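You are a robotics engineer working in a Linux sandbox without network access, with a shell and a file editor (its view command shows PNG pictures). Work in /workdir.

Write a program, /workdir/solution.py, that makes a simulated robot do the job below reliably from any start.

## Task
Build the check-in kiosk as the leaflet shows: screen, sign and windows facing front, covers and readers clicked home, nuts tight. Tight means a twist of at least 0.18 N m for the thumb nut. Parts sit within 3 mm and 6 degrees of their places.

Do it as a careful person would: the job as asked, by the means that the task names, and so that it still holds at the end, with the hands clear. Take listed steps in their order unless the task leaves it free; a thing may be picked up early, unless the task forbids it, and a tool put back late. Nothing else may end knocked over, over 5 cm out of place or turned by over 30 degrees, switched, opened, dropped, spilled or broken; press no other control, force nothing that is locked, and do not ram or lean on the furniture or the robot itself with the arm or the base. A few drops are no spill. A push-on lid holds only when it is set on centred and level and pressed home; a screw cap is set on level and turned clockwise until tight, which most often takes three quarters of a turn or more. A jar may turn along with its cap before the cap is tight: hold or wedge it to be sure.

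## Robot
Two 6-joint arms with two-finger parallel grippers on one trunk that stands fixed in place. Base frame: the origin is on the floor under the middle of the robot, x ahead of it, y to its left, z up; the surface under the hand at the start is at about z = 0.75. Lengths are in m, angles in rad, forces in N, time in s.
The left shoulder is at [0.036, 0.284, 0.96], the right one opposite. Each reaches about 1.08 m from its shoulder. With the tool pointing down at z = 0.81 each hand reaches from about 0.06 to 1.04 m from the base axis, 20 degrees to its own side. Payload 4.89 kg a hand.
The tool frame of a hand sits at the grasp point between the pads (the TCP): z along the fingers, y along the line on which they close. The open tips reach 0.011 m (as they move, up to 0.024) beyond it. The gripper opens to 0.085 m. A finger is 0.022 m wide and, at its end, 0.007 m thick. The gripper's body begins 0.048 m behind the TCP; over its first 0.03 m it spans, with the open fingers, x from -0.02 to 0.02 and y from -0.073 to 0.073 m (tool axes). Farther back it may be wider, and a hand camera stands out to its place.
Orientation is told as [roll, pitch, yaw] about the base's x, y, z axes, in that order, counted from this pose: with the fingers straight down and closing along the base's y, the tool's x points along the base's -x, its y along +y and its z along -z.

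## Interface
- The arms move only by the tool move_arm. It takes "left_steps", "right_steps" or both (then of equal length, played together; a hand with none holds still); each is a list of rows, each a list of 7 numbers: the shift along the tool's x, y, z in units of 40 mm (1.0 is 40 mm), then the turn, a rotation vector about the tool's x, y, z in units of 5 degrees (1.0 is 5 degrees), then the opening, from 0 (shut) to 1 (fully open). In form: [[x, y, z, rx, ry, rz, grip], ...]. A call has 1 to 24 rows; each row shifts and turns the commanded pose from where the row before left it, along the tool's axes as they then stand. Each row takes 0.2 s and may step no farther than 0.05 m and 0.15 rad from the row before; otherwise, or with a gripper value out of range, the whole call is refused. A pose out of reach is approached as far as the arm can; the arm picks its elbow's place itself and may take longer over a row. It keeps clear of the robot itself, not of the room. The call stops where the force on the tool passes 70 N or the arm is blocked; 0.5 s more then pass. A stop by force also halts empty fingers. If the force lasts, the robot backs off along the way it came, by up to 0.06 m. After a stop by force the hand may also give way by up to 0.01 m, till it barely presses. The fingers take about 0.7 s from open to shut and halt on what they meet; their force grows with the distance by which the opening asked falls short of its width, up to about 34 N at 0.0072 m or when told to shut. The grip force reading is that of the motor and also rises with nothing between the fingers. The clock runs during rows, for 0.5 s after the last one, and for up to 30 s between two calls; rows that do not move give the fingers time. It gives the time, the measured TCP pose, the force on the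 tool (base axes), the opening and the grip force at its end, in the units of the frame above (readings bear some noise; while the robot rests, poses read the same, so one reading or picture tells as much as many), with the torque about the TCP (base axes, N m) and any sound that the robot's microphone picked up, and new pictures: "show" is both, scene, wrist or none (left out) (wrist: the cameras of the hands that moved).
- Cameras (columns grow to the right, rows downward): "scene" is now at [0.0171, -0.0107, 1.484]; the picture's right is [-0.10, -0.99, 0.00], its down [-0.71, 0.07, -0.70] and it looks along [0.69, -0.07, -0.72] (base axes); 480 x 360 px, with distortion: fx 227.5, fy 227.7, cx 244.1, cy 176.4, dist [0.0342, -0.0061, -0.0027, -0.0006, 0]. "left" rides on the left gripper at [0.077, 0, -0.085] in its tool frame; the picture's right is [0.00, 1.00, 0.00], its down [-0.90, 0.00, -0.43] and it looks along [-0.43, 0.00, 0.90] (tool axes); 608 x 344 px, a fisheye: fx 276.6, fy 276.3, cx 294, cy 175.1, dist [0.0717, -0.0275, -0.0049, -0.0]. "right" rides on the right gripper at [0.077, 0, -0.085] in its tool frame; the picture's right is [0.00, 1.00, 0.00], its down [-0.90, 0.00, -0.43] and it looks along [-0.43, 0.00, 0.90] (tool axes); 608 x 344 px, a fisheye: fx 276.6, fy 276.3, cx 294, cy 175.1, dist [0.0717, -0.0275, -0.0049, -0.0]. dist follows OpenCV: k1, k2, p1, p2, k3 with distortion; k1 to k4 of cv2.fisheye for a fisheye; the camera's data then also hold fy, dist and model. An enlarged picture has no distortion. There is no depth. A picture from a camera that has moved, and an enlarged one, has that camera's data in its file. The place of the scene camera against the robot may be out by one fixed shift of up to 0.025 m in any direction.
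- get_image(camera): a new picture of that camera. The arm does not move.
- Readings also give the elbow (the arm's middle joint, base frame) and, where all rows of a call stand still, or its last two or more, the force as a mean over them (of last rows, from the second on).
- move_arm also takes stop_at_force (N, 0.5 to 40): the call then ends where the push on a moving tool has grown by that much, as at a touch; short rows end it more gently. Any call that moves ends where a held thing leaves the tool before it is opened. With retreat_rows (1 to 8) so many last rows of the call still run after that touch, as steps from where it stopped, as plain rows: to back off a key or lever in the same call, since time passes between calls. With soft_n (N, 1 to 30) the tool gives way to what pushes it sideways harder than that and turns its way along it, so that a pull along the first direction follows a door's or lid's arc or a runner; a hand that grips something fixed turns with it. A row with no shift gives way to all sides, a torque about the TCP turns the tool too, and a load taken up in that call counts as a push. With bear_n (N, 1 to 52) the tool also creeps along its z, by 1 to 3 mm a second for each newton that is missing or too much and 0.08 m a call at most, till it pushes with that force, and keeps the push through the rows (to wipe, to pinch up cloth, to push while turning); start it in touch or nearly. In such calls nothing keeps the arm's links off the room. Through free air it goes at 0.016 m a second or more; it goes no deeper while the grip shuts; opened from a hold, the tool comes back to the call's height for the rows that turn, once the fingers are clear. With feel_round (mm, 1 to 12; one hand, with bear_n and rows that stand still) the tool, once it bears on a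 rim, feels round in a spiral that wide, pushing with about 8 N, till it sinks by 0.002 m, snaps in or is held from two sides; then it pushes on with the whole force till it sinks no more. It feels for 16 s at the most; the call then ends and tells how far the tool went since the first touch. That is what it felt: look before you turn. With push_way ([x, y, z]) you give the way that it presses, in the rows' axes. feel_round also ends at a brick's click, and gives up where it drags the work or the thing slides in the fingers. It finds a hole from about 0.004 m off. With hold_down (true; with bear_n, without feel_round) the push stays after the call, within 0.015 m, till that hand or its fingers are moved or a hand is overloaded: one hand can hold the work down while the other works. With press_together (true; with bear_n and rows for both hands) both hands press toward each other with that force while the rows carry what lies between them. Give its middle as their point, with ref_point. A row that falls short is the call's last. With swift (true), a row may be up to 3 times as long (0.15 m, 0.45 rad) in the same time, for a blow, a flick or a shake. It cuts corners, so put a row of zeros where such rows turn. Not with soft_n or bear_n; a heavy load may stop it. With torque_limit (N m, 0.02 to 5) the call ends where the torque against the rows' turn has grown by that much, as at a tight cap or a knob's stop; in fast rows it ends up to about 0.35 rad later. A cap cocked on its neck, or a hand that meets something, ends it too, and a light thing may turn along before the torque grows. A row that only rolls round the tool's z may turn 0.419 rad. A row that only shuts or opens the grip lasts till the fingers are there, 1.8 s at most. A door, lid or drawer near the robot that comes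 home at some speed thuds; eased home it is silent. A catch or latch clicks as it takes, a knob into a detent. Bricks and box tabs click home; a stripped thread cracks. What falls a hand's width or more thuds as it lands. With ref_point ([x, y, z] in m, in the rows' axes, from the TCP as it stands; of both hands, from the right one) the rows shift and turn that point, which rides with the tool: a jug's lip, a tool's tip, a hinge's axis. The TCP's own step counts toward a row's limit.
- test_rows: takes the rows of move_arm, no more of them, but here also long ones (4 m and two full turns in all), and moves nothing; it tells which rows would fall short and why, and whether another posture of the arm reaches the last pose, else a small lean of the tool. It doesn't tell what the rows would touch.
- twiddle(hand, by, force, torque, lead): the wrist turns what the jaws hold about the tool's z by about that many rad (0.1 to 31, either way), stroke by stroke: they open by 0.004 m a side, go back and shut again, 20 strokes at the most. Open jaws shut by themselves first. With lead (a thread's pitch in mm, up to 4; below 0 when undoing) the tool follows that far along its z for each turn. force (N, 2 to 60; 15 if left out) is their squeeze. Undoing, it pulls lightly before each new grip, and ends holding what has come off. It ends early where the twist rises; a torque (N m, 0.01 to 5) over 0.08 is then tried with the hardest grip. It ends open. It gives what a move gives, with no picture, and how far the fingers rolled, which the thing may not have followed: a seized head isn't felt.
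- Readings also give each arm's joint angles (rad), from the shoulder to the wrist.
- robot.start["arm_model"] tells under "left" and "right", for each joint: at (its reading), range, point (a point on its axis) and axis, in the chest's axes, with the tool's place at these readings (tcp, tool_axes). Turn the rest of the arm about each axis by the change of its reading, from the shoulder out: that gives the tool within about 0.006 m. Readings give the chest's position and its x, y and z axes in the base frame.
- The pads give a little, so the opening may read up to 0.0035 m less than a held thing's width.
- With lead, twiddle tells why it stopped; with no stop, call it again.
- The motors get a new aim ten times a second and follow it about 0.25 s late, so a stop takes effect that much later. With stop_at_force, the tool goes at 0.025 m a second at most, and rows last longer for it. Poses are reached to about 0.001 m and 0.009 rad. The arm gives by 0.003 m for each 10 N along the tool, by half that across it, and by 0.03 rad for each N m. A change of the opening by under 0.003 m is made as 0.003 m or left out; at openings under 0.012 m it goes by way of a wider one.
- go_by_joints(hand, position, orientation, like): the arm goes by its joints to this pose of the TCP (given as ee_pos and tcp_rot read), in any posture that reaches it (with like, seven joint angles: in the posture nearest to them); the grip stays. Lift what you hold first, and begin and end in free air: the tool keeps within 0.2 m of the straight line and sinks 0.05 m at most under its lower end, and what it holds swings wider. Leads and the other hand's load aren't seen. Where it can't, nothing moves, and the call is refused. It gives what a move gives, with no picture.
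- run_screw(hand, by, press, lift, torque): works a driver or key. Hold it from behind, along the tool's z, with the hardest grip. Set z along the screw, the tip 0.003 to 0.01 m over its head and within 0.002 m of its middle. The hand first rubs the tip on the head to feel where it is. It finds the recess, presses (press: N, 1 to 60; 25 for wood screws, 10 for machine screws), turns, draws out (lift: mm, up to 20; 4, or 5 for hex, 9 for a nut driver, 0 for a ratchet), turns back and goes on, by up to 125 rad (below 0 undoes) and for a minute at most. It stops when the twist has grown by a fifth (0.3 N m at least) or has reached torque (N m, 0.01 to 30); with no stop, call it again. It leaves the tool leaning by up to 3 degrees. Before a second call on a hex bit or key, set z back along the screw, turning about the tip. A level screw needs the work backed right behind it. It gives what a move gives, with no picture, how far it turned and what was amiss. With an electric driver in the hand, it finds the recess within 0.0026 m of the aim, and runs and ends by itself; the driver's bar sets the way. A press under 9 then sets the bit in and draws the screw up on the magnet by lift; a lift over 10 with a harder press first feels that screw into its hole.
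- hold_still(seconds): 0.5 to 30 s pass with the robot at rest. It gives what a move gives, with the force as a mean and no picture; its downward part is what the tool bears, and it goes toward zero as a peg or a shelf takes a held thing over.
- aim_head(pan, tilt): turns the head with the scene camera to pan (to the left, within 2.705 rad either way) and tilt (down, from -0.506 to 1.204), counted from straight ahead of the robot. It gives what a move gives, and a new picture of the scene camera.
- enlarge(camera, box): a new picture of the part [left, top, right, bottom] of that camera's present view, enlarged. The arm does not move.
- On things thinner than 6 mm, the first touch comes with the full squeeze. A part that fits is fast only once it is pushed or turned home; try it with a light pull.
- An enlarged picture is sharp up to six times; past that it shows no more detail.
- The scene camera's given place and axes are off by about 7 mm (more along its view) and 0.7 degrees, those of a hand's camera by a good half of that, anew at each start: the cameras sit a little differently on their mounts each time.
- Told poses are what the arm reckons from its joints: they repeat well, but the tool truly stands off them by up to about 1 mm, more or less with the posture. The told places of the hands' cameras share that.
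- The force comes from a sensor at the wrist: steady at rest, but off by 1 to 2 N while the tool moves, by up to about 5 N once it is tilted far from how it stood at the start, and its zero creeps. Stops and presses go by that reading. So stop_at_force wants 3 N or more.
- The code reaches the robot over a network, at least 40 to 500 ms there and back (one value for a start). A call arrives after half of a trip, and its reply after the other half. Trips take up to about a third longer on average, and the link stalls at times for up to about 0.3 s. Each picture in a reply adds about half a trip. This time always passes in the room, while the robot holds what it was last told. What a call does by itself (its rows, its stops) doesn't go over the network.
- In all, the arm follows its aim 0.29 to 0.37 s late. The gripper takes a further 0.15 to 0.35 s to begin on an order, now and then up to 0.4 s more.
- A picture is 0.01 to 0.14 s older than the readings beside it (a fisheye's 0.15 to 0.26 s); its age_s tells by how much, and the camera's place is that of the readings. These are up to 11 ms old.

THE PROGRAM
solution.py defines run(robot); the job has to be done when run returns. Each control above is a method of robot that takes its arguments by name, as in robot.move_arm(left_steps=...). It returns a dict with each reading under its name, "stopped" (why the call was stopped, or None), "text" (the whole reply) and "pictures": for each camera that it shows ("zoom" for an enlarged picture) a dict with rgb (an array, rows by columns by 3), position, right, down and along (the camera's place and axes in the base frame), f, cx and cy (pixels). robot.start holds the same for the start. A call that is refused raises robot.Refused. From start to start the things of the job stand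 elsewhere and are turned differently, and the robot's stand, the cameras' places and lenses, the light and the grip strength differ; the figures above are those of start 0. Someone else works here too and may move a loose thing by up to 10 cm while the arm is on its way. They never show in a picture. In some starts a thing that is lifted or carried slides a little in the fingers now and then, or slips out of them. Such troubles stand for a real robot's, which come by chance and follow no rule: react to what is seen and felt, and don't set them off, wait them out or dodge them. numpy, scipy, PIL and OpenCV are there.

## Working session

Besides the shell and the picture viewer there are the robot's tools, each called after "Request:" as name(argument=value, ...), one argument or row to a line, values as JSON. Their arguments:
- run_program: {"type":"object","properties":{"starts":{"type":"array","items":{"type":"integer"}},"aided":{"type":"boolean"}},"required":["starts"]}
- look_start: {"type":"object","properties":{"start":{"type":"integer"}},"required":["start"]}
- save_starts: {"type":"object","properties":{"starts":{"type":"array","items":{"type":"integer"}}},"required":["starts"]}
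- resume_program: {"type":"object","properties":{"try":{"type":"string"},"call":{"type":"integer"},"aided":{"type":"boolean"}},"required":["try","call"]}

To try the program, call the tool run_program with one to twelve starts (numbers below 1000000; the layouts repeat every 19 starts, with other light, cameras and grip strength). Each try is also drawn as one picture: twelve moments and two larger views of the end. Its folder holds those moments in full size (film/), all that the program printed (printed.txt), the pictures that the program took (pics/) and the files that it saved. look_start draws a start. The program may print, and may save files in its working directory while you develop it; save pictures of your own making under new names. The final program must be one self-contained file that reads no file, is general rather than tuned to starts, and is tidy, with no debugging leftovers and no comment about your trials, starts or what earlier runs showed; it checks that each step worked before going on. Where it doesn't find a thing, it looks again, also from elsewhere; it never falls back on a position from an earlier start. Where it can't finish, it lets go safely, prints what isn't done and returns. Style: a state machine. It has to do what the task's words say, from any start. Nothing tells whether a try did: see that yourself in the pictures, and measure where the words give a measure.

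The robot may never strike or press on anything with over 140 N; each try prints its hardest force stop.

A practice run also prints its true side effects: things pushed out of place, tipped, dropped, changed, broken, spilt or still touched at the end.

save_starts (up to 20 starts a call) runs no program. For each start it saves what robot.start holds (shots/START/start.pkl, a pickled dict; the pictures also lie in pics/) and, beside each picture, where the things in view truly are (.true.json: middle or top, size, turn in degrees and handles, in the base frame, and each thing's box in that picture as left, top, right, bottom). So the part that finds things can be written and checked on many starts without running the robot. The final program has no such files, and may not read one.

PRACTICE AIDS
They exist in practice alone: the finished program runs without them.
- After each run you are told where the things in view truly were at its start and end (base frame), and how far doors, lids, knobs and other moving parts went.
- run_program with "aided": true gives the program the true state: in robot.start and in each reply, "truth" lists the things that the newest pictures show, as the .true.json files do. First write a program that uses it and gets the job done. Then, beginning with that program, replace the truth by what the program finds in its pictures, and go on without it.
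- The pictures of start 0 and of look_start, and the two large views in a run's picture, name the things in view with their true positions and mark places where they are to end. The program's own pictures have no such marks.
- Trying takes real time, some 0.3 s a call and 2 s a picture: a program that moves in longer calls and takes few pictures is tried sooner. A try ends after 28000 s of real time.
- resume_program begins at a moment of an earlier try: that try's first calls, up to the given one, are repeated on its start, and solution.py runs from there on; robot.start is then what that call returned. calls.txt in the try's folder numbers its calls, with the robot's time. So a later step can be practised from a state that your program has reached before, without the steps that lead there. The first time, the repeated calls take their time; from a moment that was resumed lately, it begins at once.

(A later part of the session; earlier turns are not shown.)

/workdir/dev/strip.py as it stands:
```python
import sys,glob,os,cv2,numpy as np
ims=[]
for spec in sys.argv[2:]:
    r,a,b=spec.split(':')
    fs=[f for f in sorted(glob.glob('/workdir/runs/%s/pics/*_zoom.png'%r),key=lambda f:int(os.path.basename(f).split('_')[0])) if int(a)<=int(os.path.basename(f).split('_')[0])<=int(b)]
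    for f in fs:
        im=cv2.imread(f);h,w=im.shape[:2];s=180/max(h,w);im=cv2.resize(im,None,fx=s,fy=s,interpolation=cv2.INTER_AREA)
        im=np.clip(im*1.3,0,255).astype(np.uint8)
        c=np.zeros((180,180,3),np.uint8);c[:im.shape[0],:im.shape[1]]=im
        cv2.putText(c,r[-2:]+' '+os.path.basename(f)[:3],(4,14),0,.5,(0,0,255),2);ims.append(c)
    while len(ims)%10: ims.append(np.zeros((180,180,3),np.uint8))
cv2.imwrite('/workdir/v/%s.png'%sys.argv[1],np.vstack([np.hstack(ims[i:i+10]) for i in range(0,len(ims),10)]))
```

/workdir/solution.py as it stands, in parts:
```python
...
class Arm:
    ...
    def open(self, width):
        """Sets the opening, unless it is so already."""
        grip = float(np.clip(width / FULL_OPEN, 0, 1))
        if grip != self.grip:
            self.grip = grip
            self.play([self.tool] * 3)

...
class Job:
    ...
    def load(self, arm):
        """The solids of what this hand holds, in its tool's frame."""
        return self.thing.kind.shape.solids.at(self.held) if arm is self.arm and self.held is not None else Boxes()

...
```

View /workdir/v/a.png

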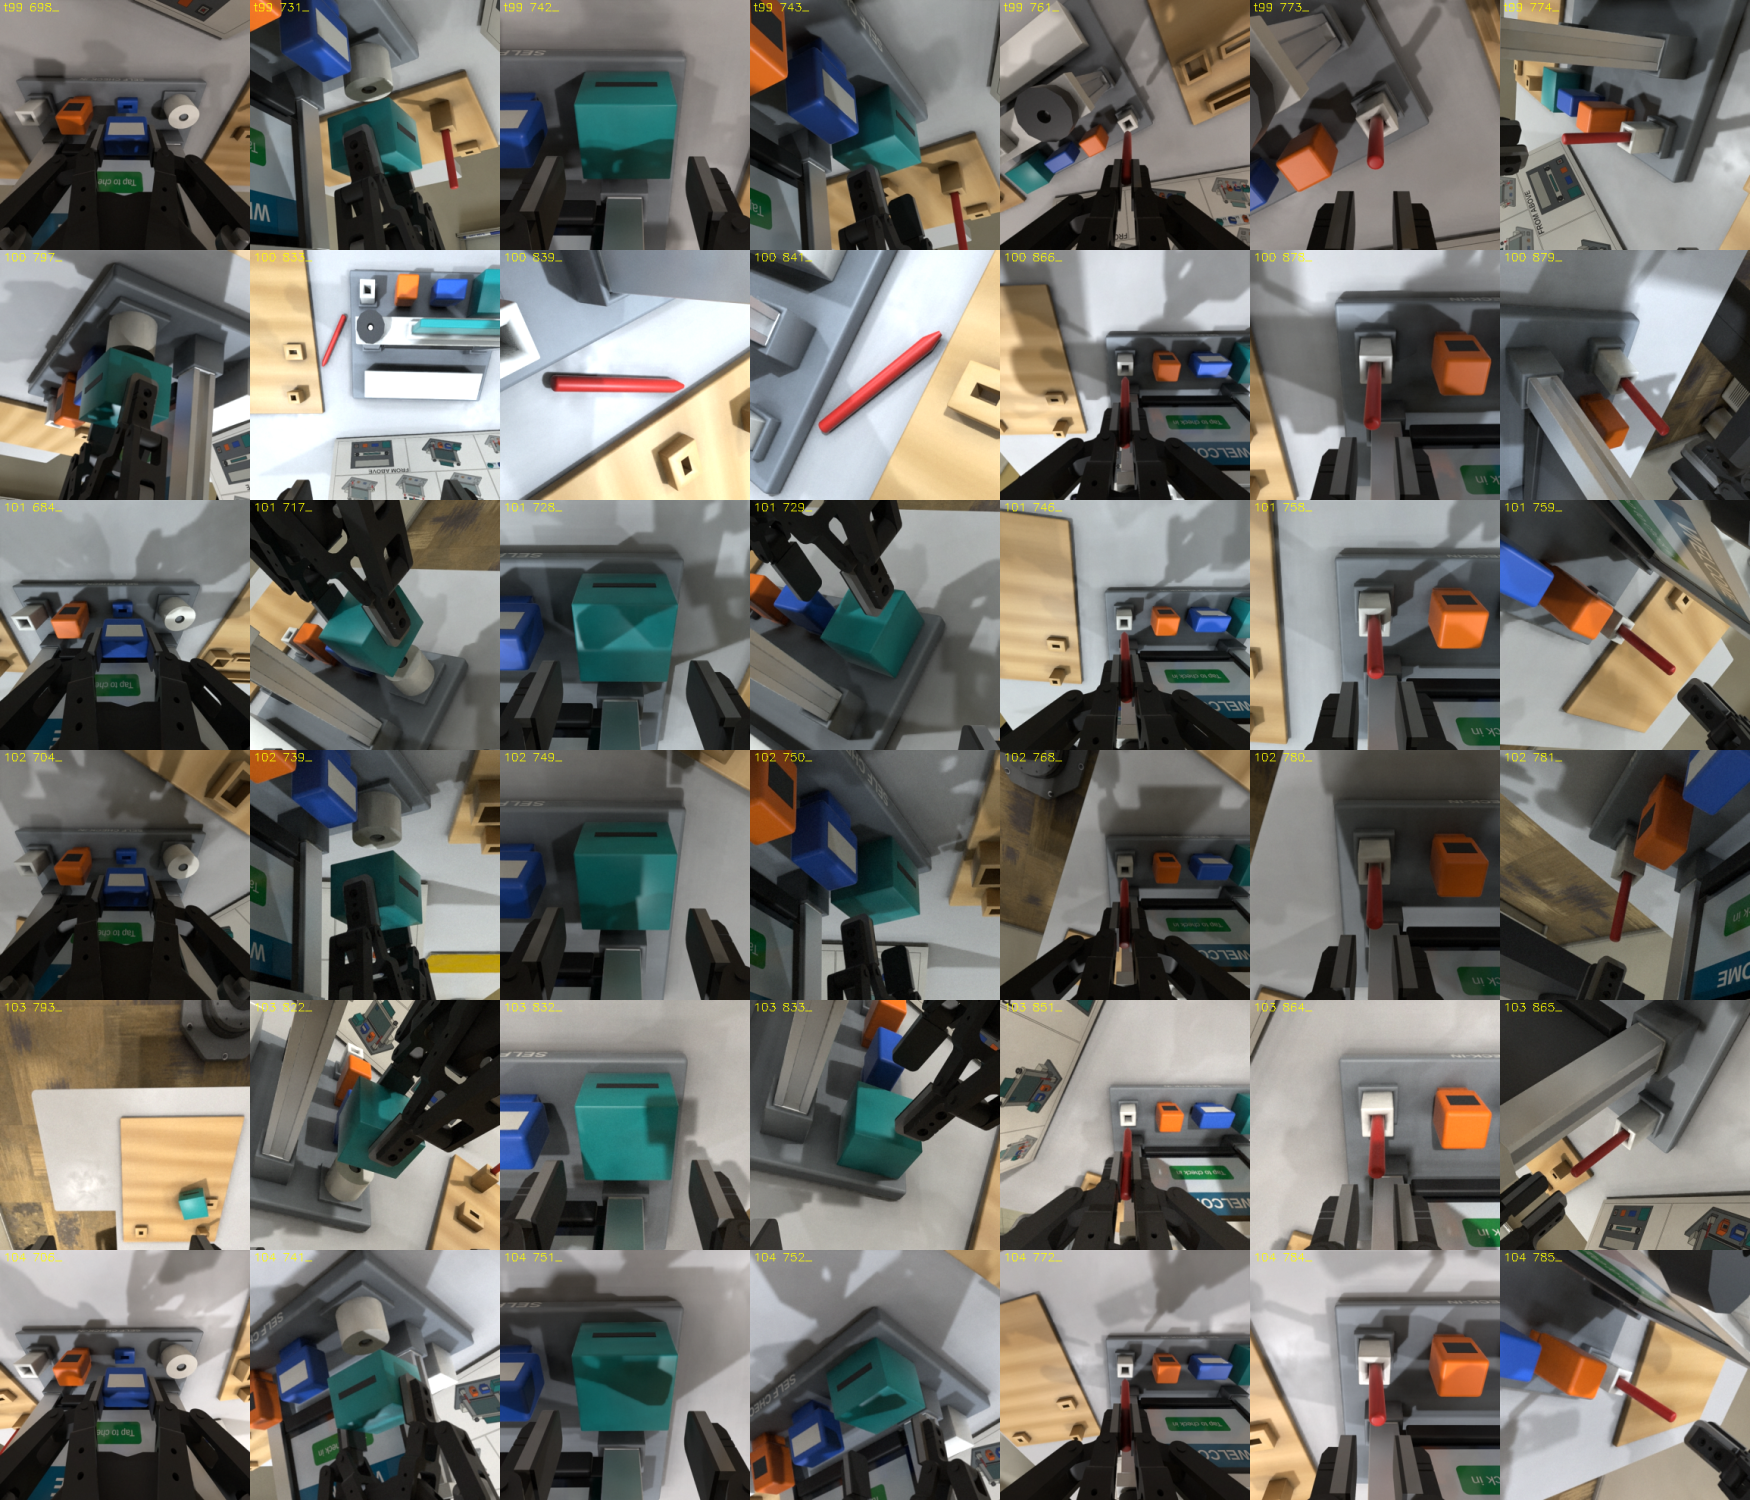

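```bash
cd /workdir && md5sum solution.py dev/final_v1.py && python dev/strip.py a 060_start100:340:385 060_start103:485:530 060_start103:770:815 && ls -la v/a.png
```

```text
f77ef06f8a6f0f1c1cad4827cdaf202b  solution.py
f77ef06f8a6f0f1c1cad4827cdaf202b  dev/final_v1.py
-rw-r--r-- 1 agent agent 2449012 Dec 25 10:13 v/a.png
```

View /workdir/v/a.png

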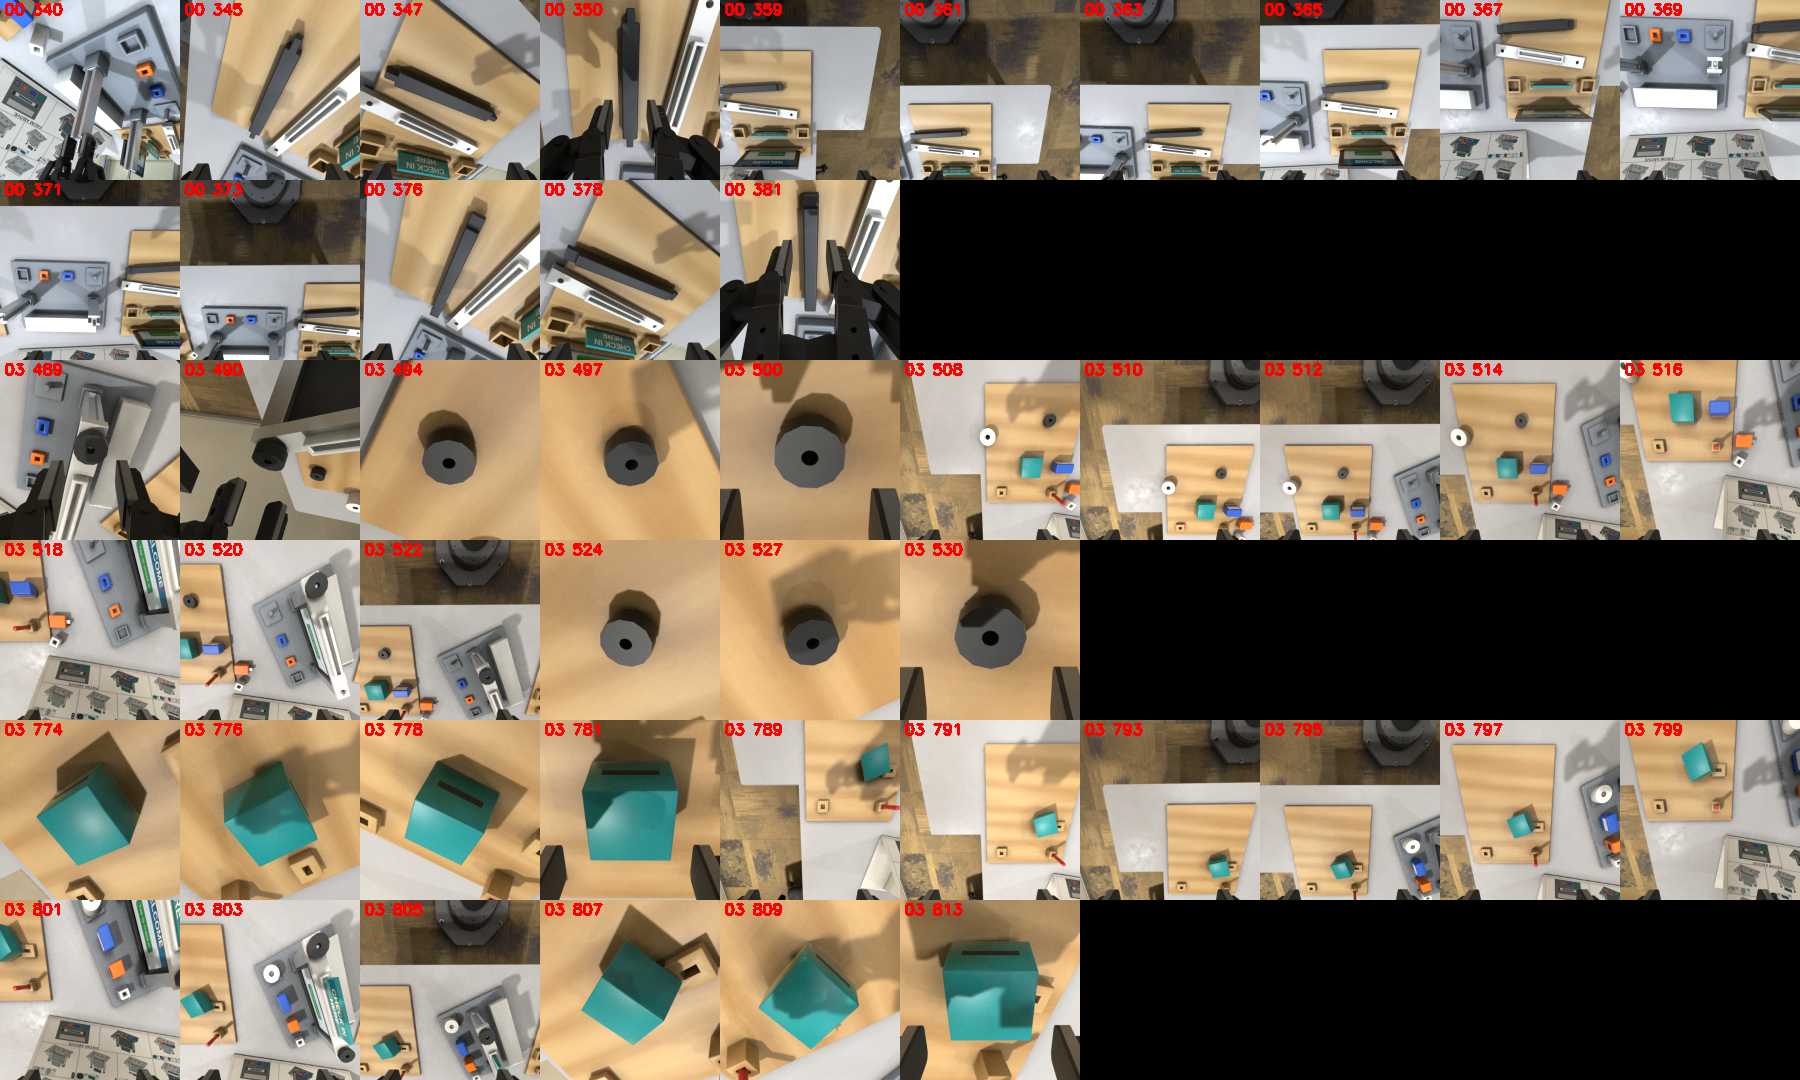

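```bash
cd /workdir && cat dev/strip.py; ls; ls runs 2>/dev/null | tail -30
```

```text
import sys,glob,os,cv2,numpy as np
ims=[]
for spec in sys.argv[2:]:
    r,a,b=spec.split(':')
    fs=[f for f in sorted(glob.glob('/workdir/runs/%s/pics/*_zoom.png'%r),key=lambda f:int(os.path.basename(f).split('_')[0])) if int(a)<=int(os.path.basename(f).split('_')[0])<=int(b)]
    for f in fs:
        im=cv2.imread(f);h,w=im.shape[:2];s=180/max(h,w);im=cv2.resize(im,None,fx=s,fy=s,interpolation=cv2.INTER_AREA)
        im=np.clip(im*1.3,0,255).astype(np.uint8)
        c=np.zeros((180,180,3),np.uint8);c[:im.shape[0],:im.shape[1]]=im
        cv2.putText(c,r[-2:]+' '+os.path.basename(f)[:3],(4,14),0,.5,(0,0,255),2);ims.append(c)
    while len(ims)%10: ims.append(np.zeros((180,180,3),np.uint8))
cv2.imwrite('/workdir/v/%s.png'%sys.argv[1],np.vstack([np.hstack(ims[i:i+10]) for i in range(0,len(ims),10)]))
__pycache__
build.sh
dev
dev.sh
mont.py
pics
runs
shots
show.py
solution.py
src
start0
v
054_start77
054_start78
054_start79
054_start80
055_start81
055_start82
055_start83
055_start84
055_start85
055_start86
056_start82
057_start87
057_start88
057_start89
057_start90
057_start91
057_start92
058_start93
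058_start94
058_start95
058_start96
058_start97
058_start98
059_start97
060_start100
060_start101
060_start102
060_start103
060_start104
060_start99
```

```bash
cd /workdir && sed -n '348,360p' runs/060_start100/calls.txt | cut -c1-260; echo ----; sed -n '498,509p' runs/060_start103/calls.txt | cut -c1-260; echo ----; sed -n '779,790p' runs/060_start103/calls.txt | cut -c1-260; echo; grep -n "class Dropped\|class Lost\|raise Dropped\|raise Lost\|def pick\|def holding\|def search" solution.py
```

```text
348 823.9 s move_arm
349 825.7 s move_arm
350 828.6 s move_arm
351 834.4 s move_arm
352 835.9 s move_arm
353 841.6 s move_arm
354 846.9 s move_arm
355 850.8 s move_arm
356 852.9 s move_arm
357 854.3 s move_arm
358 854.6 s enlarge
359 855.0 s enlarge
360 857.4 s move_arm
----
498 1426.9 s twiddle
499 1428.5 s move_arm
500 1430.8 s move_arm
501 1431.0 s enlarge
502 1431.4 s enlarge
503 1435.9 s move_arm
504 1441.0 s move_arm
505 1444.4 s move_arm
506 1444.7 s enlarge
507 1448.8 s move_arm
508 1449.0 s enlarge
509 1458.7 s move_arm
----
779 2136.9 s move_arm
780 2137.1 s enlarge
781 2138.6 s move_arm
782 2141.7 s move_arm
783 2143.5 s move_arm
784 2146.5 s move_arm
785 2152.0 s move_arm
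786 2156.4 s move_arm
787 2157.8 s move_arm
788 2158.0 s enlarge
789 2158.5 s enlarge
790 2160.7 s move_arm

846:    def search(self, kind, poses, count, yaws=None):
1854:    def holding(self):
1969:    def search(self):
```

```bash
cd /workdir && for d in runs/057_start* runs/058_start* runs/060_start*; do echo "$d calls=$(wc -l < $d/calls.txt) printed=[$(cat $d/printed.txt | tr '\n' '|' | cut -c1-200)]"; done; ls runs/060_start100 | head; ls runs/060_start100/pics | sed -n '1,12p'
```

```text
runs/057_start87 calls=731 printed=[]
runs/057_start88 calls=928 printed=[]
runs/057_start89 calls=715 printed=[]
runs/057_start90 calls=709 printed=[]
runs/057_start91 calls=729 printed=[]
runs/057_start92 calls=742 printed=[]
runs/058_start93 calls=748 printed=[]
runs/058_start94 calls=861 printed=[]
runs/058_start95 calls=727 printed=[]
runs/058_start96 calls=733 printed=[]
runs/058_start97 calls=896 printed=[]
runs/058_start98 calls=752 printed=[]
runs/060_start100 calls=817 printed=[]
runs/060_start101 calls=697 printed=[]
runs/060_start102 calls=720 printed=[]
runs/060_start103 calls=803 printed=[]
runs/060_start104 calls=721 printed=[]
runs/060_start99 calls=715 printed=[]
calls.txt
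film
film.png
pics
printed.txt
solution.py
000_left.json
000_left.png
000_right.json
000_right.png
000_scene.json
000_scene.png
006_zoom.json
006_zoom.png
008_zoom.json
008_zoom.png
011_zoom.json
011_zoom.png
```

```bash
cd /workdir && sed -n '1845,2130p' solution.py
```

```text
        self.misfits += 1
        return state if self.misfits % 3 or not self.holding() else self.set_aside()

    def set_aside(self):
        self.move, self.final = plan_aside(self.bench, self.thing, self.move, self.held), False
        return State.CARRY

    # ---- moving and looking

    def holding(self):
        return self.arm.width > self.move.width - min(5 * MM, self.move.width / 2)

    def load(self, arm):
        """The solids of what this hand holds, in its tool's frame."""
        return self.thing.kind.shape.solids.at(self.held) if arm is self.arm and self.held is not None else Boxes()

    def obstacles(self, arm):
        """What this hand has to keep clear of."""
        if self.held is None:
            return self.bench.obstacles()
        return self.bench.obstacles(self.thing) + self.load(arm.other).at(arm.other.tool)

    def travel(self, arm, goal):
        """Takes the hand, with what it holds, to the goal by a free way."""
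        load = self.load(arm)
        corners = plan_path(arm, goal, self.obstacles(arm), load)
        return corners is not None and not arm.go(*corners, step=0.03 if len(load) else 0.045)["stopped"]

    def parked(self, arm):
        return gap(arm.tool, arm.parked)[0] < 0.01

    def park(self, arm):
        return self.parked(arm) or self.travel(arm, arm.parked)

    def take_up(self, arm, target, sides, obstacles):
        """Takes the camera to the first of these sides of the target that it can get to."""
        for T in itertools.islice(viewpoints(arm, target, sides, obstacles), 8):
            if self.travel(arm, T):
                arm.open(FULL_OPEN)
                return True
        return False

    def watch(self, arm, target, radius, side):
        """A view of the target from about that side, in a list that is empty where there is no way to it."""
        obstacles = self.obstacles(arm)
        arrived = self.take_up(arm, target, open_sides(arm, target, radius, side, obstacles), obstacles)
        return [arm.look(target, radius)] if arrived else []

    def sweep(self, arms, middle=Z, radius=np.inf):
        """Views of the table from above, all over or round one spot; every other sweep looks from in between."""
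        views, between = [], self.sweeps % 2
        for arm in arms:
            spots = [(x - 0.08 * between, y + 0.04 * between) for i, y in enumerate(SURVEY_COLUMNS[arm.side])
                     for x in (0.52, 0.65, 0.78, 0.9)[::(-1) ** i]]
            for spot in spots:
                if norm(spot - middle[:2] - (0.04, 0)) < radius:
                    T = pose((*spot, SURVEY_HEIGHT), FINGERS_DOWN)
                    while not arm.reaches(T):
                        T = shifted(T, 0.01 * unit((arm.shoulder - T[:3, 3]) * (1, 1, 0)))
                    if self.park(arm.other) and self.travel(arm, T):
                        arm.open(FULL_OPEN)
                        views.append(arm.look(apply(arm.tool, (0.03, 0, 0.3)), 0.23))
        return views

    # ---- finding things

    def survey(self):
        """Pictures the whole table with both hand cameras."""
        for arm in self.arms:
            arm.go(shifted(arm.tool, Z * (SURVEY_HEIGHT + 0.03 - arm.tool[2, 3])))
        self.first_views = self.sweep(self.arms)
        return State.CALIBRATE

    def calibrate(self):
        """Sets each camera right on the base, and then finds all things in the survey's pictures."""
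        bench, found = self.bench, []
        for arm in self.arms[::-1]:
            own = [view for view in self.first_views if view.camera is arm.camera]
            base = Relief(own, *SHARED_AREA).search(BASE, [BASE.resting(np.eye(3))], 1)[0][1]
            self.park(arm.other)
            views = []
            for yaw, lean, distance in ((0, 0.25, 0.38), (0, 0.7, 0.36), (1.4, 0.65, 0.38), (1.6, 0.1, 0.31),
                                        (-1.6, 0.1, 0.36), (-1.4, 0.65, 0.36), (2.5 * arm.mirror[1], 0.3, 0.32)):
                nearer = unit((arm.shoulder - base[:3, 3]) * (1, 1, 0)) * 0.02
                poses = (arm.aim(base[:3, 3] + k * nearer, distance, yaw, lean, 0.25) for k in range(8))
                T = next(filter(arm.reaches, poses), None)
                if T is not None and not arm.go(T, rest=3)["stopped"]:
                    views.append(arm.look(base[:3, 3], 0.16))
            arm.go(shifted(arm.tool, Z * max(SURVEY_HEIGHT - arm.tool[2, 3], 0.01)))
            bench.base = calibrate(arm.camera, views, base)
            found.append(agreement(BASE.shape, bench.base, views)[0])
        if min(found) < 0.55:
            for arm in self.arms:
                arm.camera = Camera()
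            bench.base = None
            return State.SURVEY
        bench.spot_leaflet(self.first_views)
        relief = Relief(self.first_views, *WORK_AREA)
        bench.spot_parts(relief)
        bench.spot_boards(relief)
        bench.mark_ground()
        for view in self.first_views:
            view.shrink()
        return State.NEXT

    def next(self):
        """Turns to the leaflet's next step, and to the nearest part for it."""
        self.visits.clear()
        self.place = next((place for place in LEAFLET_STEPS if place not in self.bench.fitted), None)
        if self.place is None:
            return State.FINISH
        self.move = self.lost_at = None
        self.home, self.sweeps, self.leads = False, 0, []
        goal = apply(self.bench.base, self.place.pose[:3, 3])
        things = [thing for thing in self.bench.loose if thing.kind is self.place.kind]
        return self.choose(min(things, key=lambda thing: norm(thing.middle - goal), default=None))

    def choose(self, thing):
        self.thing = thing
        if thing is None:
            return State.SEARCH
        self.arm = min(self.arms, key=lambda arm: norm(arm.shoulder - thing.middle))
        return State.LOOK

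    def search(self):
        """Follows up the next lead; where none is left, sweeps the table more widely than before."""
        bench, kind = self.bench, self.place.kind
        if self.thing is not None:
            bench.loose.remove(self.thing)
            self.lost_at, self.thing = self.lost_at if self.sweeps else self.thing.middle, None
        if not self.leads:
            if self.sweeps == len(SEARCH_RADII):
                return State.GIVE_UP
            middle, radius = (Z, 2.0) if self.lost_at is None else (self.lost_at, SEARCH_RADII[self.sweeps])
            views = self.sweep(sorted(self.arms, key=self.parked), middle, radius)
            self.sweeps += 1
            low, high = (np.clip(middle[:2] + way * radius, *WORK_AREA) for way in (-1, 1))
            before = self.first_views * (self.lost_at is not None and self.sweeps < len(SEARCH_RADII))
            self.leads = bench.spot(kind, kind.falls(), Relief(views, low, high, bench.obstacles()), 3,
                                    20 + 10 * self.sweeps, before)
        bench.loose += self.leads[:1]
        return self.choose(self.leads.pop(0) if self.leads else None)

    def pair_of_views(self, thing):
        toward = unit((self.arm.shoulder - thing.middle) * (1, 1, 0))
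        return [view for turn in (-1.2, 1.2)
                for view in self.watch(self.arm, thing.middle, thing.radius, rot(Z * turn) @ toward + 1.4 * Z)]

    def look(self):
        """Measures the part from close by, and goes round it until it is plain which way it faces."""
        arm, bench, thing, kind = self.arm, self.bench, self.thing, self.thing.kind
        self.park(arm.other)
        others, views = bench.obstacles(thing), self.pair_of_views(thing)
        T = locate(kind, thing.pose, views, others)
        if GLIMPSED / 2 < likelihood(kind, T, views, others) < WELL_SEEN:
            views += self.watch(arm, thing.middle, thing.radius, Z)
            T = locate(kind, thing.pose, views, others)
        buried = kind.buried(T, bench.obstacles(thing, scenery=False)) > BURIED
        if likelihood(kind, T, views, others) < SEEN or (buried and self.sweeps):
            return State.SEARCH
        tried = [-Z]
        for guess in T @ np.array(kind.alike) if kind.face else ():
            normal = guess[:3, :3] @ kind.face[1]
            unseen = print_contrast(kind, guess, sights(kind, guess, views, 0.38), others) is None
            if unseen and max(np.dot(tried, normal)) < 0.7:
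                if facing(kind, T, views, others)[1]:
                    break
                tried.append(normal)
                views += self.watch(arm, thing.middle, thing.radius, normal + 0.8 * Z)
        if thing.felt:
            T = min((T @ turn @ S for turn in kind.alike for S in kind.same), key=lambda T: gap(T, thing.pose)[1])
        thing.pose = settle(kind, T if thing.felt else facing(kind, T, views, others)[0], views, others)
        self.views = views
        for other in bench.neighbours(thing) if self.sweeps else ():
            bench.refit(other, views)
        return self.accept() if self.home and self.in_place() else State.PLAN

    def locate_base(self, arm):
        """Measures the kiosk anew from three sides."""
        bench, middle = self.bench, self.bench.base[:3, 3]
        toward = unit((arm.shoulder - middle) * (1, 1, 0))
        views = [view for turn in (-1, 0, 1) for view in self.watch(arm, middle, 0.3, rot(Z * turn) @ toward + 1.4 * Z)]
        T = hunt(bench.kiosk, around(bench.base, middle, (X, Y, Z), (112, 112, 30), (4, 4, 2)), views, 2)
        T = fit(bench.kiosk, T, views, (5, 4, 3, 2, 1.5, 1), weight=ON_TOP)
        bench.base = max((bench.base, T), key=lambda T: agreement(bench.kiosk, T, views)[0])

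    def find_base(self):
        """Finds the base where it has been moved to, and sees whether the hold on the part still suits it."""
        self.locate_base(self.arm.other)
        move = Move(0, self.arm, self.move.n, self.move.start, seat(self.bench, self.thing, self.place))
        if move.put is None:
            return self.set_aside()
        self.move = move
        return self.again(State.CARRY)

    # ---- picking up and carrying

    def plan(self):
        """Chooses the hand and the grip, or first a way to make room for them."""
        bench, thing, arms = self.bench, self.thing, (self.arm, self.arm.other)
        goal, self.haul = seat(bench, thing, self.place), None
        self.move, self.final = plan_move(bench, thing, goal, arms)
        if self.move is None and goal.easiest(arms) == np.inf:
            self.haul = plan_drag(bench, thing, self.place, arms)
            if self.haul is None:
                return State.GIVE_UP
            self.move, self.final = plan_move(bench, thing, seat(bench, thing, self.place, self.haul[0]), arms)
        if self.move is None:
            return State.PUSH
        if self.haul and (self.final or self.move.sequel):
            return State.DRAG
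        if self.move.arm is not self.arm:
            self.arm = self.move.arm
            return State.LOOK
        return State.APPROACH

    def shove(self, shift, arm, first, force):
        """Pushes with the shut fingers from that pose on; gives how far the pushed thing went."""
        self.arm, way, moved = arm, unit(shift), 0
        arm.open(0)
        if self.park(arm.other) and self.travel(arm, shifted(first, RISE * Z)):
            if not arm.go(first, step=0.004, stop_at_force=4)["stopped"]:
                arm.go(shifted(first, shift + RUN_UP * way), step=0.003, stop_at_force=force)
                moved = max((arm.tool - first)[:3, 3] @ way - RUN_UP, 0)
                arm.go(shifted(arm.tool, -way * (RUN_UP + min(moved, 0.006))), step=0.002, rest=0)
            arm.go(shifted(arm.tool, RISE * Z), step=0.008)
        return way * moved

    def push(self):
        """Makes room for a grip by shoving the part or a neighbour."""
        plan = plan_push(self.bench, self.thing, (self.arm, self.arm.other))
        if plan is None:
            return State.SEARCH
        mover, shift = plan[:2]
        moved = self.shove(*plan[1:], force=7)
        mover.pose, mover.felt, self.thing.fumbles = shifted(mover.pose, moved), False, []
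        mover.jams += [unit(shift)] * bool(norm(moved) < 0.7 * norm(shift))
        if mover is not self.thing:
            self.bench.refit(mover, self.pair_of_views(mover))
        return State.LOOK

    def drag(self):
        """Slides the kiosk a little where no hand can hold the part at its place."""
        self.bench.base = shifted(self.bench.base, self.shove(*self.haul, force=40))
        self.locate_base(self.arm)
        return self.choose(self.thing)

    def above_pick(self):
        return shifted(self.move.pick, way_up(self.move.pick) * self.move.start.rise)

    def approach(self):
        """Goes over the part, and sees that it is still there."""
        arm, thing, move = self.arm, self.thing, self.move
        shape, others = thing.kind.shape, self.bench.obstacles(thing)
        if not self.travel(arm, self.above_pick()):
            return State.LOOK
        arm.open(move.width + move.start.opening)
        views = [arm.look(thing.middle, norm(shape.size) / 2 + 0.015)]
        T = settle(thing.kind, thing.pose, self.views + views, others)
        if agreement(shape, T, views, others)[0] < 0.3:
            return State.SEARCH if self.sweeps else State.LOOK
        move.pick = T @ inv(thing.pose) @ move.pick
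        thing.pose = T
        return State.GRASP

    def grasp(self):
        """Closes on the part; the opening has to read its width."""
        arm, thing, move = self.arm, self.thing, self.move
        arm.go(self.above_pick(), rest=0)
        if arm.go(move.pick, step=0.005, stop_at_force=6)["stopped"]:
            arm.go(shifted(arm.tool, way_up(arm.tool) * 2 * MM))
        if gap(arm.tool, move.pick)[0] < 5 * MM:
            arm.open(0)
        if not (arm.grip == 0 and -5 * MM < arm.width - move.width < 3 * MM):
            empty = arm.width < 2 * MM
            self.fumbled()
            return State.SEARCH if empty and (self.sweeps or len(thing.fumbles) > 1) else State.LOOK
        self.held, self.free, arm.heard = inv(arm.tool) @ thing.pose, arm.force, ""
        self.home, self.misfits, self.sweeps, self.leads = False, 0, 0, []
        if self.started():
            return State.TIGHTEN if thing.kind is NUT else State.PRESS
        return State.LIFT

    def fumbled(self):
        """Notes the grip that failed, and draws the hand back."""
        self.held = None
```

```bash
cd /workdir && cat runs/060_start100/pics/350_zoom.json | cut -c1-600; echo; for d in runs/057_start* runs/058_start* runs/060_start*; do echo "$d zooms=$(ls $d/pics/*_zoom.png | wc -l) others=$(ls $d/pics/*.png | grep -v zoom | wc -l) end=$(tail -1 $d/calls.txt)"; done
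```

```text
{"position": [0.5808, 0.2867, 0.9257], "right": [0.9987, 0.0507, -0.0023], "down": [0.049, -0.9504, 0.3073], "along": [0.0134, -0.307, -0.9516], "f": 483.7, "cx": 306.4, "cy": 266.9, "age_s": 0.251}

runs/057_start87 zooms=220 others=3 end=731 1900.5 s move_arm
runs/057_start88 zooms=265 others=3 end=928 2617.3 s move_arm
runs/057_start89 zooms=220 others=3 end=715 1943.4 s move_arm
runs/057_start90 zooms=216 others=3 end=709 2031.2 s move_arm
runs/057_start91 zooms=223 others=3 end=729 1896.4 s move_arm
runs/057_start92 zooms=221 others=3 end=742 1955.3 s move_arm
runs/058_start93 zooms=232 others=3 end=748 2025.4 s move_arm
runs/058_start94 zooms=248 others=3 end=861 2509.0 s move_arm
runs/058_start95 zooms=222 others=3 end=727 2093.4 s move_arm
runs/058_start96 zooms=231 others=3 end=733 2070.2 s move_arm
runs/058_start97 zooms=298 others=3 end=896 2902.8 s move_arm
runs/058_start98 zooms=232 others=3 end=752 1977.2 s move_arm
runs/060_start100 zooms=246 others=3 end=817 2297.3 s move_arm
runs/060_start101 zooms=212 others=3 end=697 2058.3 s move_arm
runs/060_start102 zooms=218 others=3 end=720 1986.7 s move_arm
runs/060_start103 zooms=248 others=3 end=803 2188.8 s move_arm
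runs/060_start104 zooms=220 others=3 end=721 2176.2 s move_arm
runs/060_start99 zooms=216 others=3 end=715 1933.2 s move_arm
```

```bash
cd /workdir && sed -n '2130,2235p' solution.py; grep -n "State.SEARCH\|State.DROPPED\|def dropped\|def lost" solution.py
```

```text
        self.held = None
        self.thing.fumbles.append(self.move.pick)
        self.arm.open(self.move.width + self.move.start.opening)
        self.arm.go(self.above_pick(), step=0.01)

    def lift(self):
        """Lifts the part, and sets it back if it is caught, cocked, or by its width lies on another side."""
        arm, thing, move, kind = self.arm, self.thing, self.move, self.thing.kind
        stuck = arm.go(self.above_pick(), step=0.008, stop_at_force=12)["stopped"]
        if not self.holding():
            return self.slipped()
        turns = np.array(kind.alike[:1] if kind.face else kind.alike)
        sizes = np.abs((self.held @ turns)[:, 1, :3]) @ kind.shape.size
        errors = np.abs(sizes - sizes[0] + move.width - arm.width)
        errors[0] -= 0.5 * MM
        thing.felt = np.ptp(sizes) > MM and errors.min() < 0.6 * MM
        thing.pose = thing.pose @ turns[errors.argmin()]
        if not stuck and errors.argmin() == 0 and arm.width < move.width + 1.2 * MM:
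            thing.fumbles.clear()
            return State.CARRY
        arm.go(move.pick, step=0.004, stop_at_force=4)
        self.fumbled()
        return State.LOOK

    def started(self):
        """Whether the part stands in the mouth of its place already, the right way round."""
        off, turn = gap(self.arm.tool, self.target(self.height()))
        return self.final and self.height() < self.place.depth and off < 4 * MM and turn < 0.15

    def target(self, height):
        """The tool pose that holds the part so high above where the move ends."""
        goal = self.bench.base @ self.place.pose if self.final else self.move.end.pose
        kind = self.thing.kind
        if kind.round:
            planned = self.move.put @ self.held
            upright = Z if planned[:3, 2] @ goal[:3, 2] > 0 else -Z
            axes = rot(swing(planned[:3, 2], goal[:3, :3] @ upright)) @ planned[:3, :3]
            T = pose(apply(goal, kind.shape.mid) - axes @ kind.shape.mid, axes) @ inv(self.held)
        else:
            T = min(goal @ kind.same @ inv(self.held), key=lambda T: gap(T, self.move.put)[1])
        return shifted(T, Z * height)

    def carry(self):
        """Takes the part to above where the move ends."""
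        if not (self.park(self.arm.other) and self.travel(self.arm, self.target(self.move.end.rise))):
            return self.again(State.CARRY)
        return State.ALIGN if self.final else State.HAND_OVER if self.move.sequel else State.LAY_DOWN

    def follow(self, views):
        """Updates how the part sits between the pads."""
        tool = self.arm.tool
        self.held = inv(tool) @ slide(self.thing.kind.shape, tool @ self.held, tool, views,
                                      self.bench.obstacles(self.thing))

    def lay_down(self):
        """Sets the part down by touch, to be gripped anew."""
        arm = self.arm
        arm.go(self.target(0.01), step=0.005, stop_at_force=4)
        if self.holding():
            arm.go(self.target(-0.008), step=0.0008, stop_at_force=3)
        if not self.holding():
            return State.LAY_DOWN
        self.let_go()
        return State.LOOK

    def hand_over(self):
        """Lets go only once the other hand's opening reads the part's width."""
        giver, taker, sequel, shape = self.arm, self.arm.other, self.move.sequel, self.thing.kind.shape
        grip, radius = inv(sequel.start.pose) @ sequel.pick, norm(shape.size) / 2 + 0.015
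        if not self.travel(taker, backed_off(giver.tool @ self.held @ grip)):
            return self.again(State.HAND_OVER)
        taker.open(sequel.width + 0.016)
        views = [arm.look(apply(giver.tool @ self.held, shape.mid), radius) for arm in (giver, taker)]
        self.follow(views)
        T = fit(shape, giver.tool @ self.held, views[1:], (3, 2, 1.5, 1), weight=belief((2, 2, 2, 0.4, 0.4, 0.4)))
        taker.go(backed_off(T @ grip), rest=0)
        if self.holding() and not taker.go(T @ grip, step=0.005, stop_at_force=5)["stopped"]:
            taker.open(0)
            if abs(taker.width - sequel.width) < 2.5 * MM:
                giver.open(self.move.width + 0.016)
                giver.go(backed_off(giver.tool), step=0.008)
                self.arm, self.move, self.held, self.final = taker, sequel, inv(grip), True
                return State.CARRY
            taker.open(sequel.width + 0.016)
        taker.go(backed_off(taker.tool), step=0.008)
        return self.again(State.HAND_OVER)

    def let_go(self):
        arm, move = self.arm, self.move
        self.thing.pose, self.held = arm.tool @ self.held, None
        arm.open(max(move.width + move.end.opening, 0.014))
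        arm.go(shifted(arm.tool, way_up(arm.tool) * min(move.end.rise, 0.06)), step=0.008)

    # ---- fitting

    def height(self):
        """How far above its seat the part is."""
        return self.arm.tool[2, 3] - self.target(0)[2, 3]

    def down(self):
        return [float(v) for v in -self.arm.tool[2, :3]]

    def second_view(self, target, screens):
        """The other hand's view, set right by the kiosk in it, in a list that is empty where that hand is away."""
        bench, helper = self.bench, self.arm.other
        if self.parked(helper):
1841:        return State.SEARCH
1965:            return State.SEARCH
2004:            return State.SEARCH
2077:            return State.SEARCH
2105:            return State.SEARCH if self.sweeps else State.LOOK
2121:            return State.SEARCH if empty and (self.sweeps or len(thing.fumbles) > 1) else State.LOOK
```

```bash
cd /workdir && sed -n '332,348p' runs/060_start100/calls.txt; echo ---; sed -n '480,499p' runs/060_start103/calls.txt; echo ---;  sed -n '755,779p' runs/060_start103/calls.txt
```

```text
332 770.1 s enlarge
333 789.3 s move_arm
334 791.6 s move_arm
335 791.8 s enlarge
336 793.5 s move_arm
337 796.8 s move_arm
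338 798.6 s move_arm
339 801.7 s move_arm
340 806.9 s move_arm
341 812.6 s move_arm
342 813.6 s move_arm
343 815.8 s move_arm
344 816.0 s enlarge
345 816.3 s enlarge
346 817.9 s move_arm
347 821.8 s move_arm
348 823.9 s move_arm
---
480 1211.9 s move_arm
481 1217.6 s move_arm
482 1219.1 s move_arm
483 1223.5 s move_arm
484 1225.0 s move_arm
485 1225.2 s enlarge
486 1225.6 s enlarge
487 1227.7 s move_arm
488 1227.9 s enlarge
489 1228.3 s enlarge
490 1230.9 s move_arm
491 1233.9 s move_arm
492 1251.4 s move_arm
493 1254.1 s move_arm
494 1255.7 s move_arm
495 1257.6 s move_arm
496 1325.2 s twiddle
497 1390.3 s twiddle
498 1426.9 s twiddle
499 1428.5 s move_arm
---
755 2081.7 s move_arm
756 2087.6 s move_arm
757 2089.0 s move_arm
758 2089.2 s enlarge
759 2089.7 s enlarge
760 2092.1 s move_arm
761 2092.3 s enlarge
762 2092.7 s enlarge
763 2095.6 s move_arm
764 2098.6 s move_arm
765 2101.4 s move_arm
766 2103.9 s move_arm
767 2106.5 s move_arm
768 2109.4 s move_arm
769 2109.6 s enlarge
770 2110.0 s enlarge
771 2115.7 s move_arm
772 2121.6 s move_arm
773 2122.8 s move_arm
774 2124.7 s move_arm
775 2124.9 s enlarge
776 2129.1 s move_arm
777 2129.3 s enlarge
778 2134.7 s move_arm
779 2136.9 s move_arm
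```

```bash
cd /workdir && sed -n '1822,1846p' solution.py; grep -n "^SURVEY_HEIGHT" solution.py; cat > dev/sweeps.py <<'EOF'
import glob, json, os, numpy as np
for d in sorted(glob.glob('/workdir/runs/05[78]_start*') + glob.glob('/workdir/runs/06*_start*'), key=lambda d: int(d.split('start')[1])):
    fs = sorted(glob.glob(d + '/pics/*_zoom.json'), key=lambda f: int(os.path.basename(f).split('_')[0]))
    js = [(int(os.path.basename(f).split('_')[0]), json.load(open(f))) for f in fs]
    z0, a0 = js[0][1]['position'][2], np.array(js[0][1]['along'])
    flag = [abs(j['position'][2] - z0) < 0.004 and np.dot(j['along'], a0) > 0.998 for _, j in js]
    groups, cur = [], []
    for (n, _), f in zip(js, flag):
        if f: cur.append(n)
        elif cur: groups.append(cur); cur = []
    if cur: groups.append(cur)
    print(os.path.basename(d), [(g[0], g[-1], len(g)) for g in groups])
EOF
python dev/sweeps.py
```

```text
        self.visits[state] += 1
        if self.visits[state] > (3 if state is State.SURVEY else VISITS):
            return State.GIVE_UP
        if self.held is not None and not self.holding():
            return self.slipped()
        try:
            return getattr(self, state.name.lower())()
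        except self.robot.Refused as reason:
            print("Refused:", reason)
            return State.DONE if State.GIVE_UP in self.visits else State.GIVE_UP

    def slipped(self):
        """A part that left the pads right over one end of its move is looked for there first."""
        thing = self.thing
        thing.pose, thing.felt, self.held = self.arm.tool @ self.held, False, None
        for stop in (self.move.start, self.move.end):
            if stop.rise and norm((thing.middle - apply(stop.pose, thing.kind.shape.mid))[:2]) < 0.02:
                thing.pose = stop.pose
                return State.LOOK
        return State.SEARCH

    def again(self, state):
        """Tries a state anew with the part in hand; the third time, the part is set aside instead."""
        self.misfits += 1
        return state if self.misfits % 3 or not self.holding() else self.set_aside()
1770:SURVEY_HEIGHT = 1.07
057_start87 [(6, 80, 32)]
057_start88 [(6, 80, 32), (533, 551, 9)]
057_start89 [(6, 80, 32)]
057_start90 [(6, 80, 32)]
057_start91 [(6, 80, 32)]
057_start92 [(6, 80, 32)]
058_start93 [(6, 80, 32), (431, 443, 7)]
058_start94 [(6, 80, 32)]
058_start95 [(6, 83, 32)]
058_start96 [(6, 82, 32), (209, 224, 8)]
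058_start97 [(6, 85, 32), (211, 211, 1), (234, 236, 2), (259, 324, 32), (865, 881, 9)]
058_start98 [(6, 80, 32), (469, 485, 9)]
060_start99 [(6, 80, 32)]
060_start100 [(6, 81, 32), (359, 373, 8), (822, 837, 8)]
060_start101 [(6, 85, 32)]
060_start102 [(6, 81, 32)]
060_start103 [(6, 80, 32), (508, 522, 8), (789, 805, 9)]
060_start104 [(6, 85, 32)]
```

Request:
run_program(
  starts=[105],
)

```text
start 105: the program ran to its end; ended at 2205 s after 772 calls; force stops 0; side effects: none; picture: runs/061_start105/film.png
truly, at the start (base frame, m): kiosk base middle [0.595, -0.075, 0.772], turned -104.0 degrees; ballast block middle [0.427, -0.509, 0.774], turned 156.0 degrees; ballast block middle [0.405, -0.227, 0.765], turned -160.0 degrees; power pack middle [0.602, -0.502, 0.774], turned 59.0 degrees; frame post middle [0.615, 0.308, 0.845], turned -90.0 degrees; frame post middle [0.615, 0.116, 0.845], turned -90.0 degrees; tablet sill middle [0.5, 0.212, 0.767], turned -90.0 degrees; check-in tablet middle [0.68, 0.212, 0.811], turned -90.0 degrees; frame rail middle [0.553, 0.212, 0.769], turned -90.0 degrees; header sign middle [0.615, 0.212, 0.782], turned -90.0 degrees; label roll middle [0.527, -0.522, 0.773], turned 22.0 degrees; stylus holder middle [0.834, -0.41, 0.77], turned -161.0 degrees; stylus middle [0.667, -0.337, 0.806], turned -90.0 degrees; ballast cover middle [0.435, 0.212, 0.777], turned -90.0 degrees; thumb nut middle [0.443, -0.372, 0.766], turned -90.0 degrees; thumb nut middle [0.461, -0.444, 0.766], turned -145.0 degrees
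truly, at the end (base frame, m): kiosk base middle [0.595, -0.075, 0.772], turned -104.0 degrees; ballast block middle [0.645, -0.159, 0.779], turned -103.0 degrees; ballast block middle [0.678, -0.023, 0.779], turned -103.0 degrees; power pack middle [0.661, -0.092, 0.779], turned 77.0 degrees; frame post middle [0.574, -0.164, 0.85], turned 76.0 degrees; frame post middle [0.616, 0.014, 0.85], turned -104.0 degrees; tablet sill middle [0.595, -0.076, 0.8], turned -104.0 degrees; check-in tablet middle [0.595, -0.075, 0.86], turned -103.0 degrees; frame rail middle [0.596, -0.075, 0.924], turned -104.0 degrees; header sign middle [0.596, -0.075, 0.949], turned -104.0 degrees; label roll middle [0.553, 0.032, 0.783], turned 41.0 degrees; stylus holder middle [0.508, -0.157, 0.784], turned 167.0 degrees; stylus middle [0.508, -0.156, 0.815], turned -76.0 degrees; ballast cover middle [0.661, -0.091, 0.782], turned -103.0 degrees; thumb nut middle [0.616, 0.014, 0.933], turned -50.0 degrees; thumb nut middle [0.574, -0.164, 0.933], turned -115.0 degrees
```

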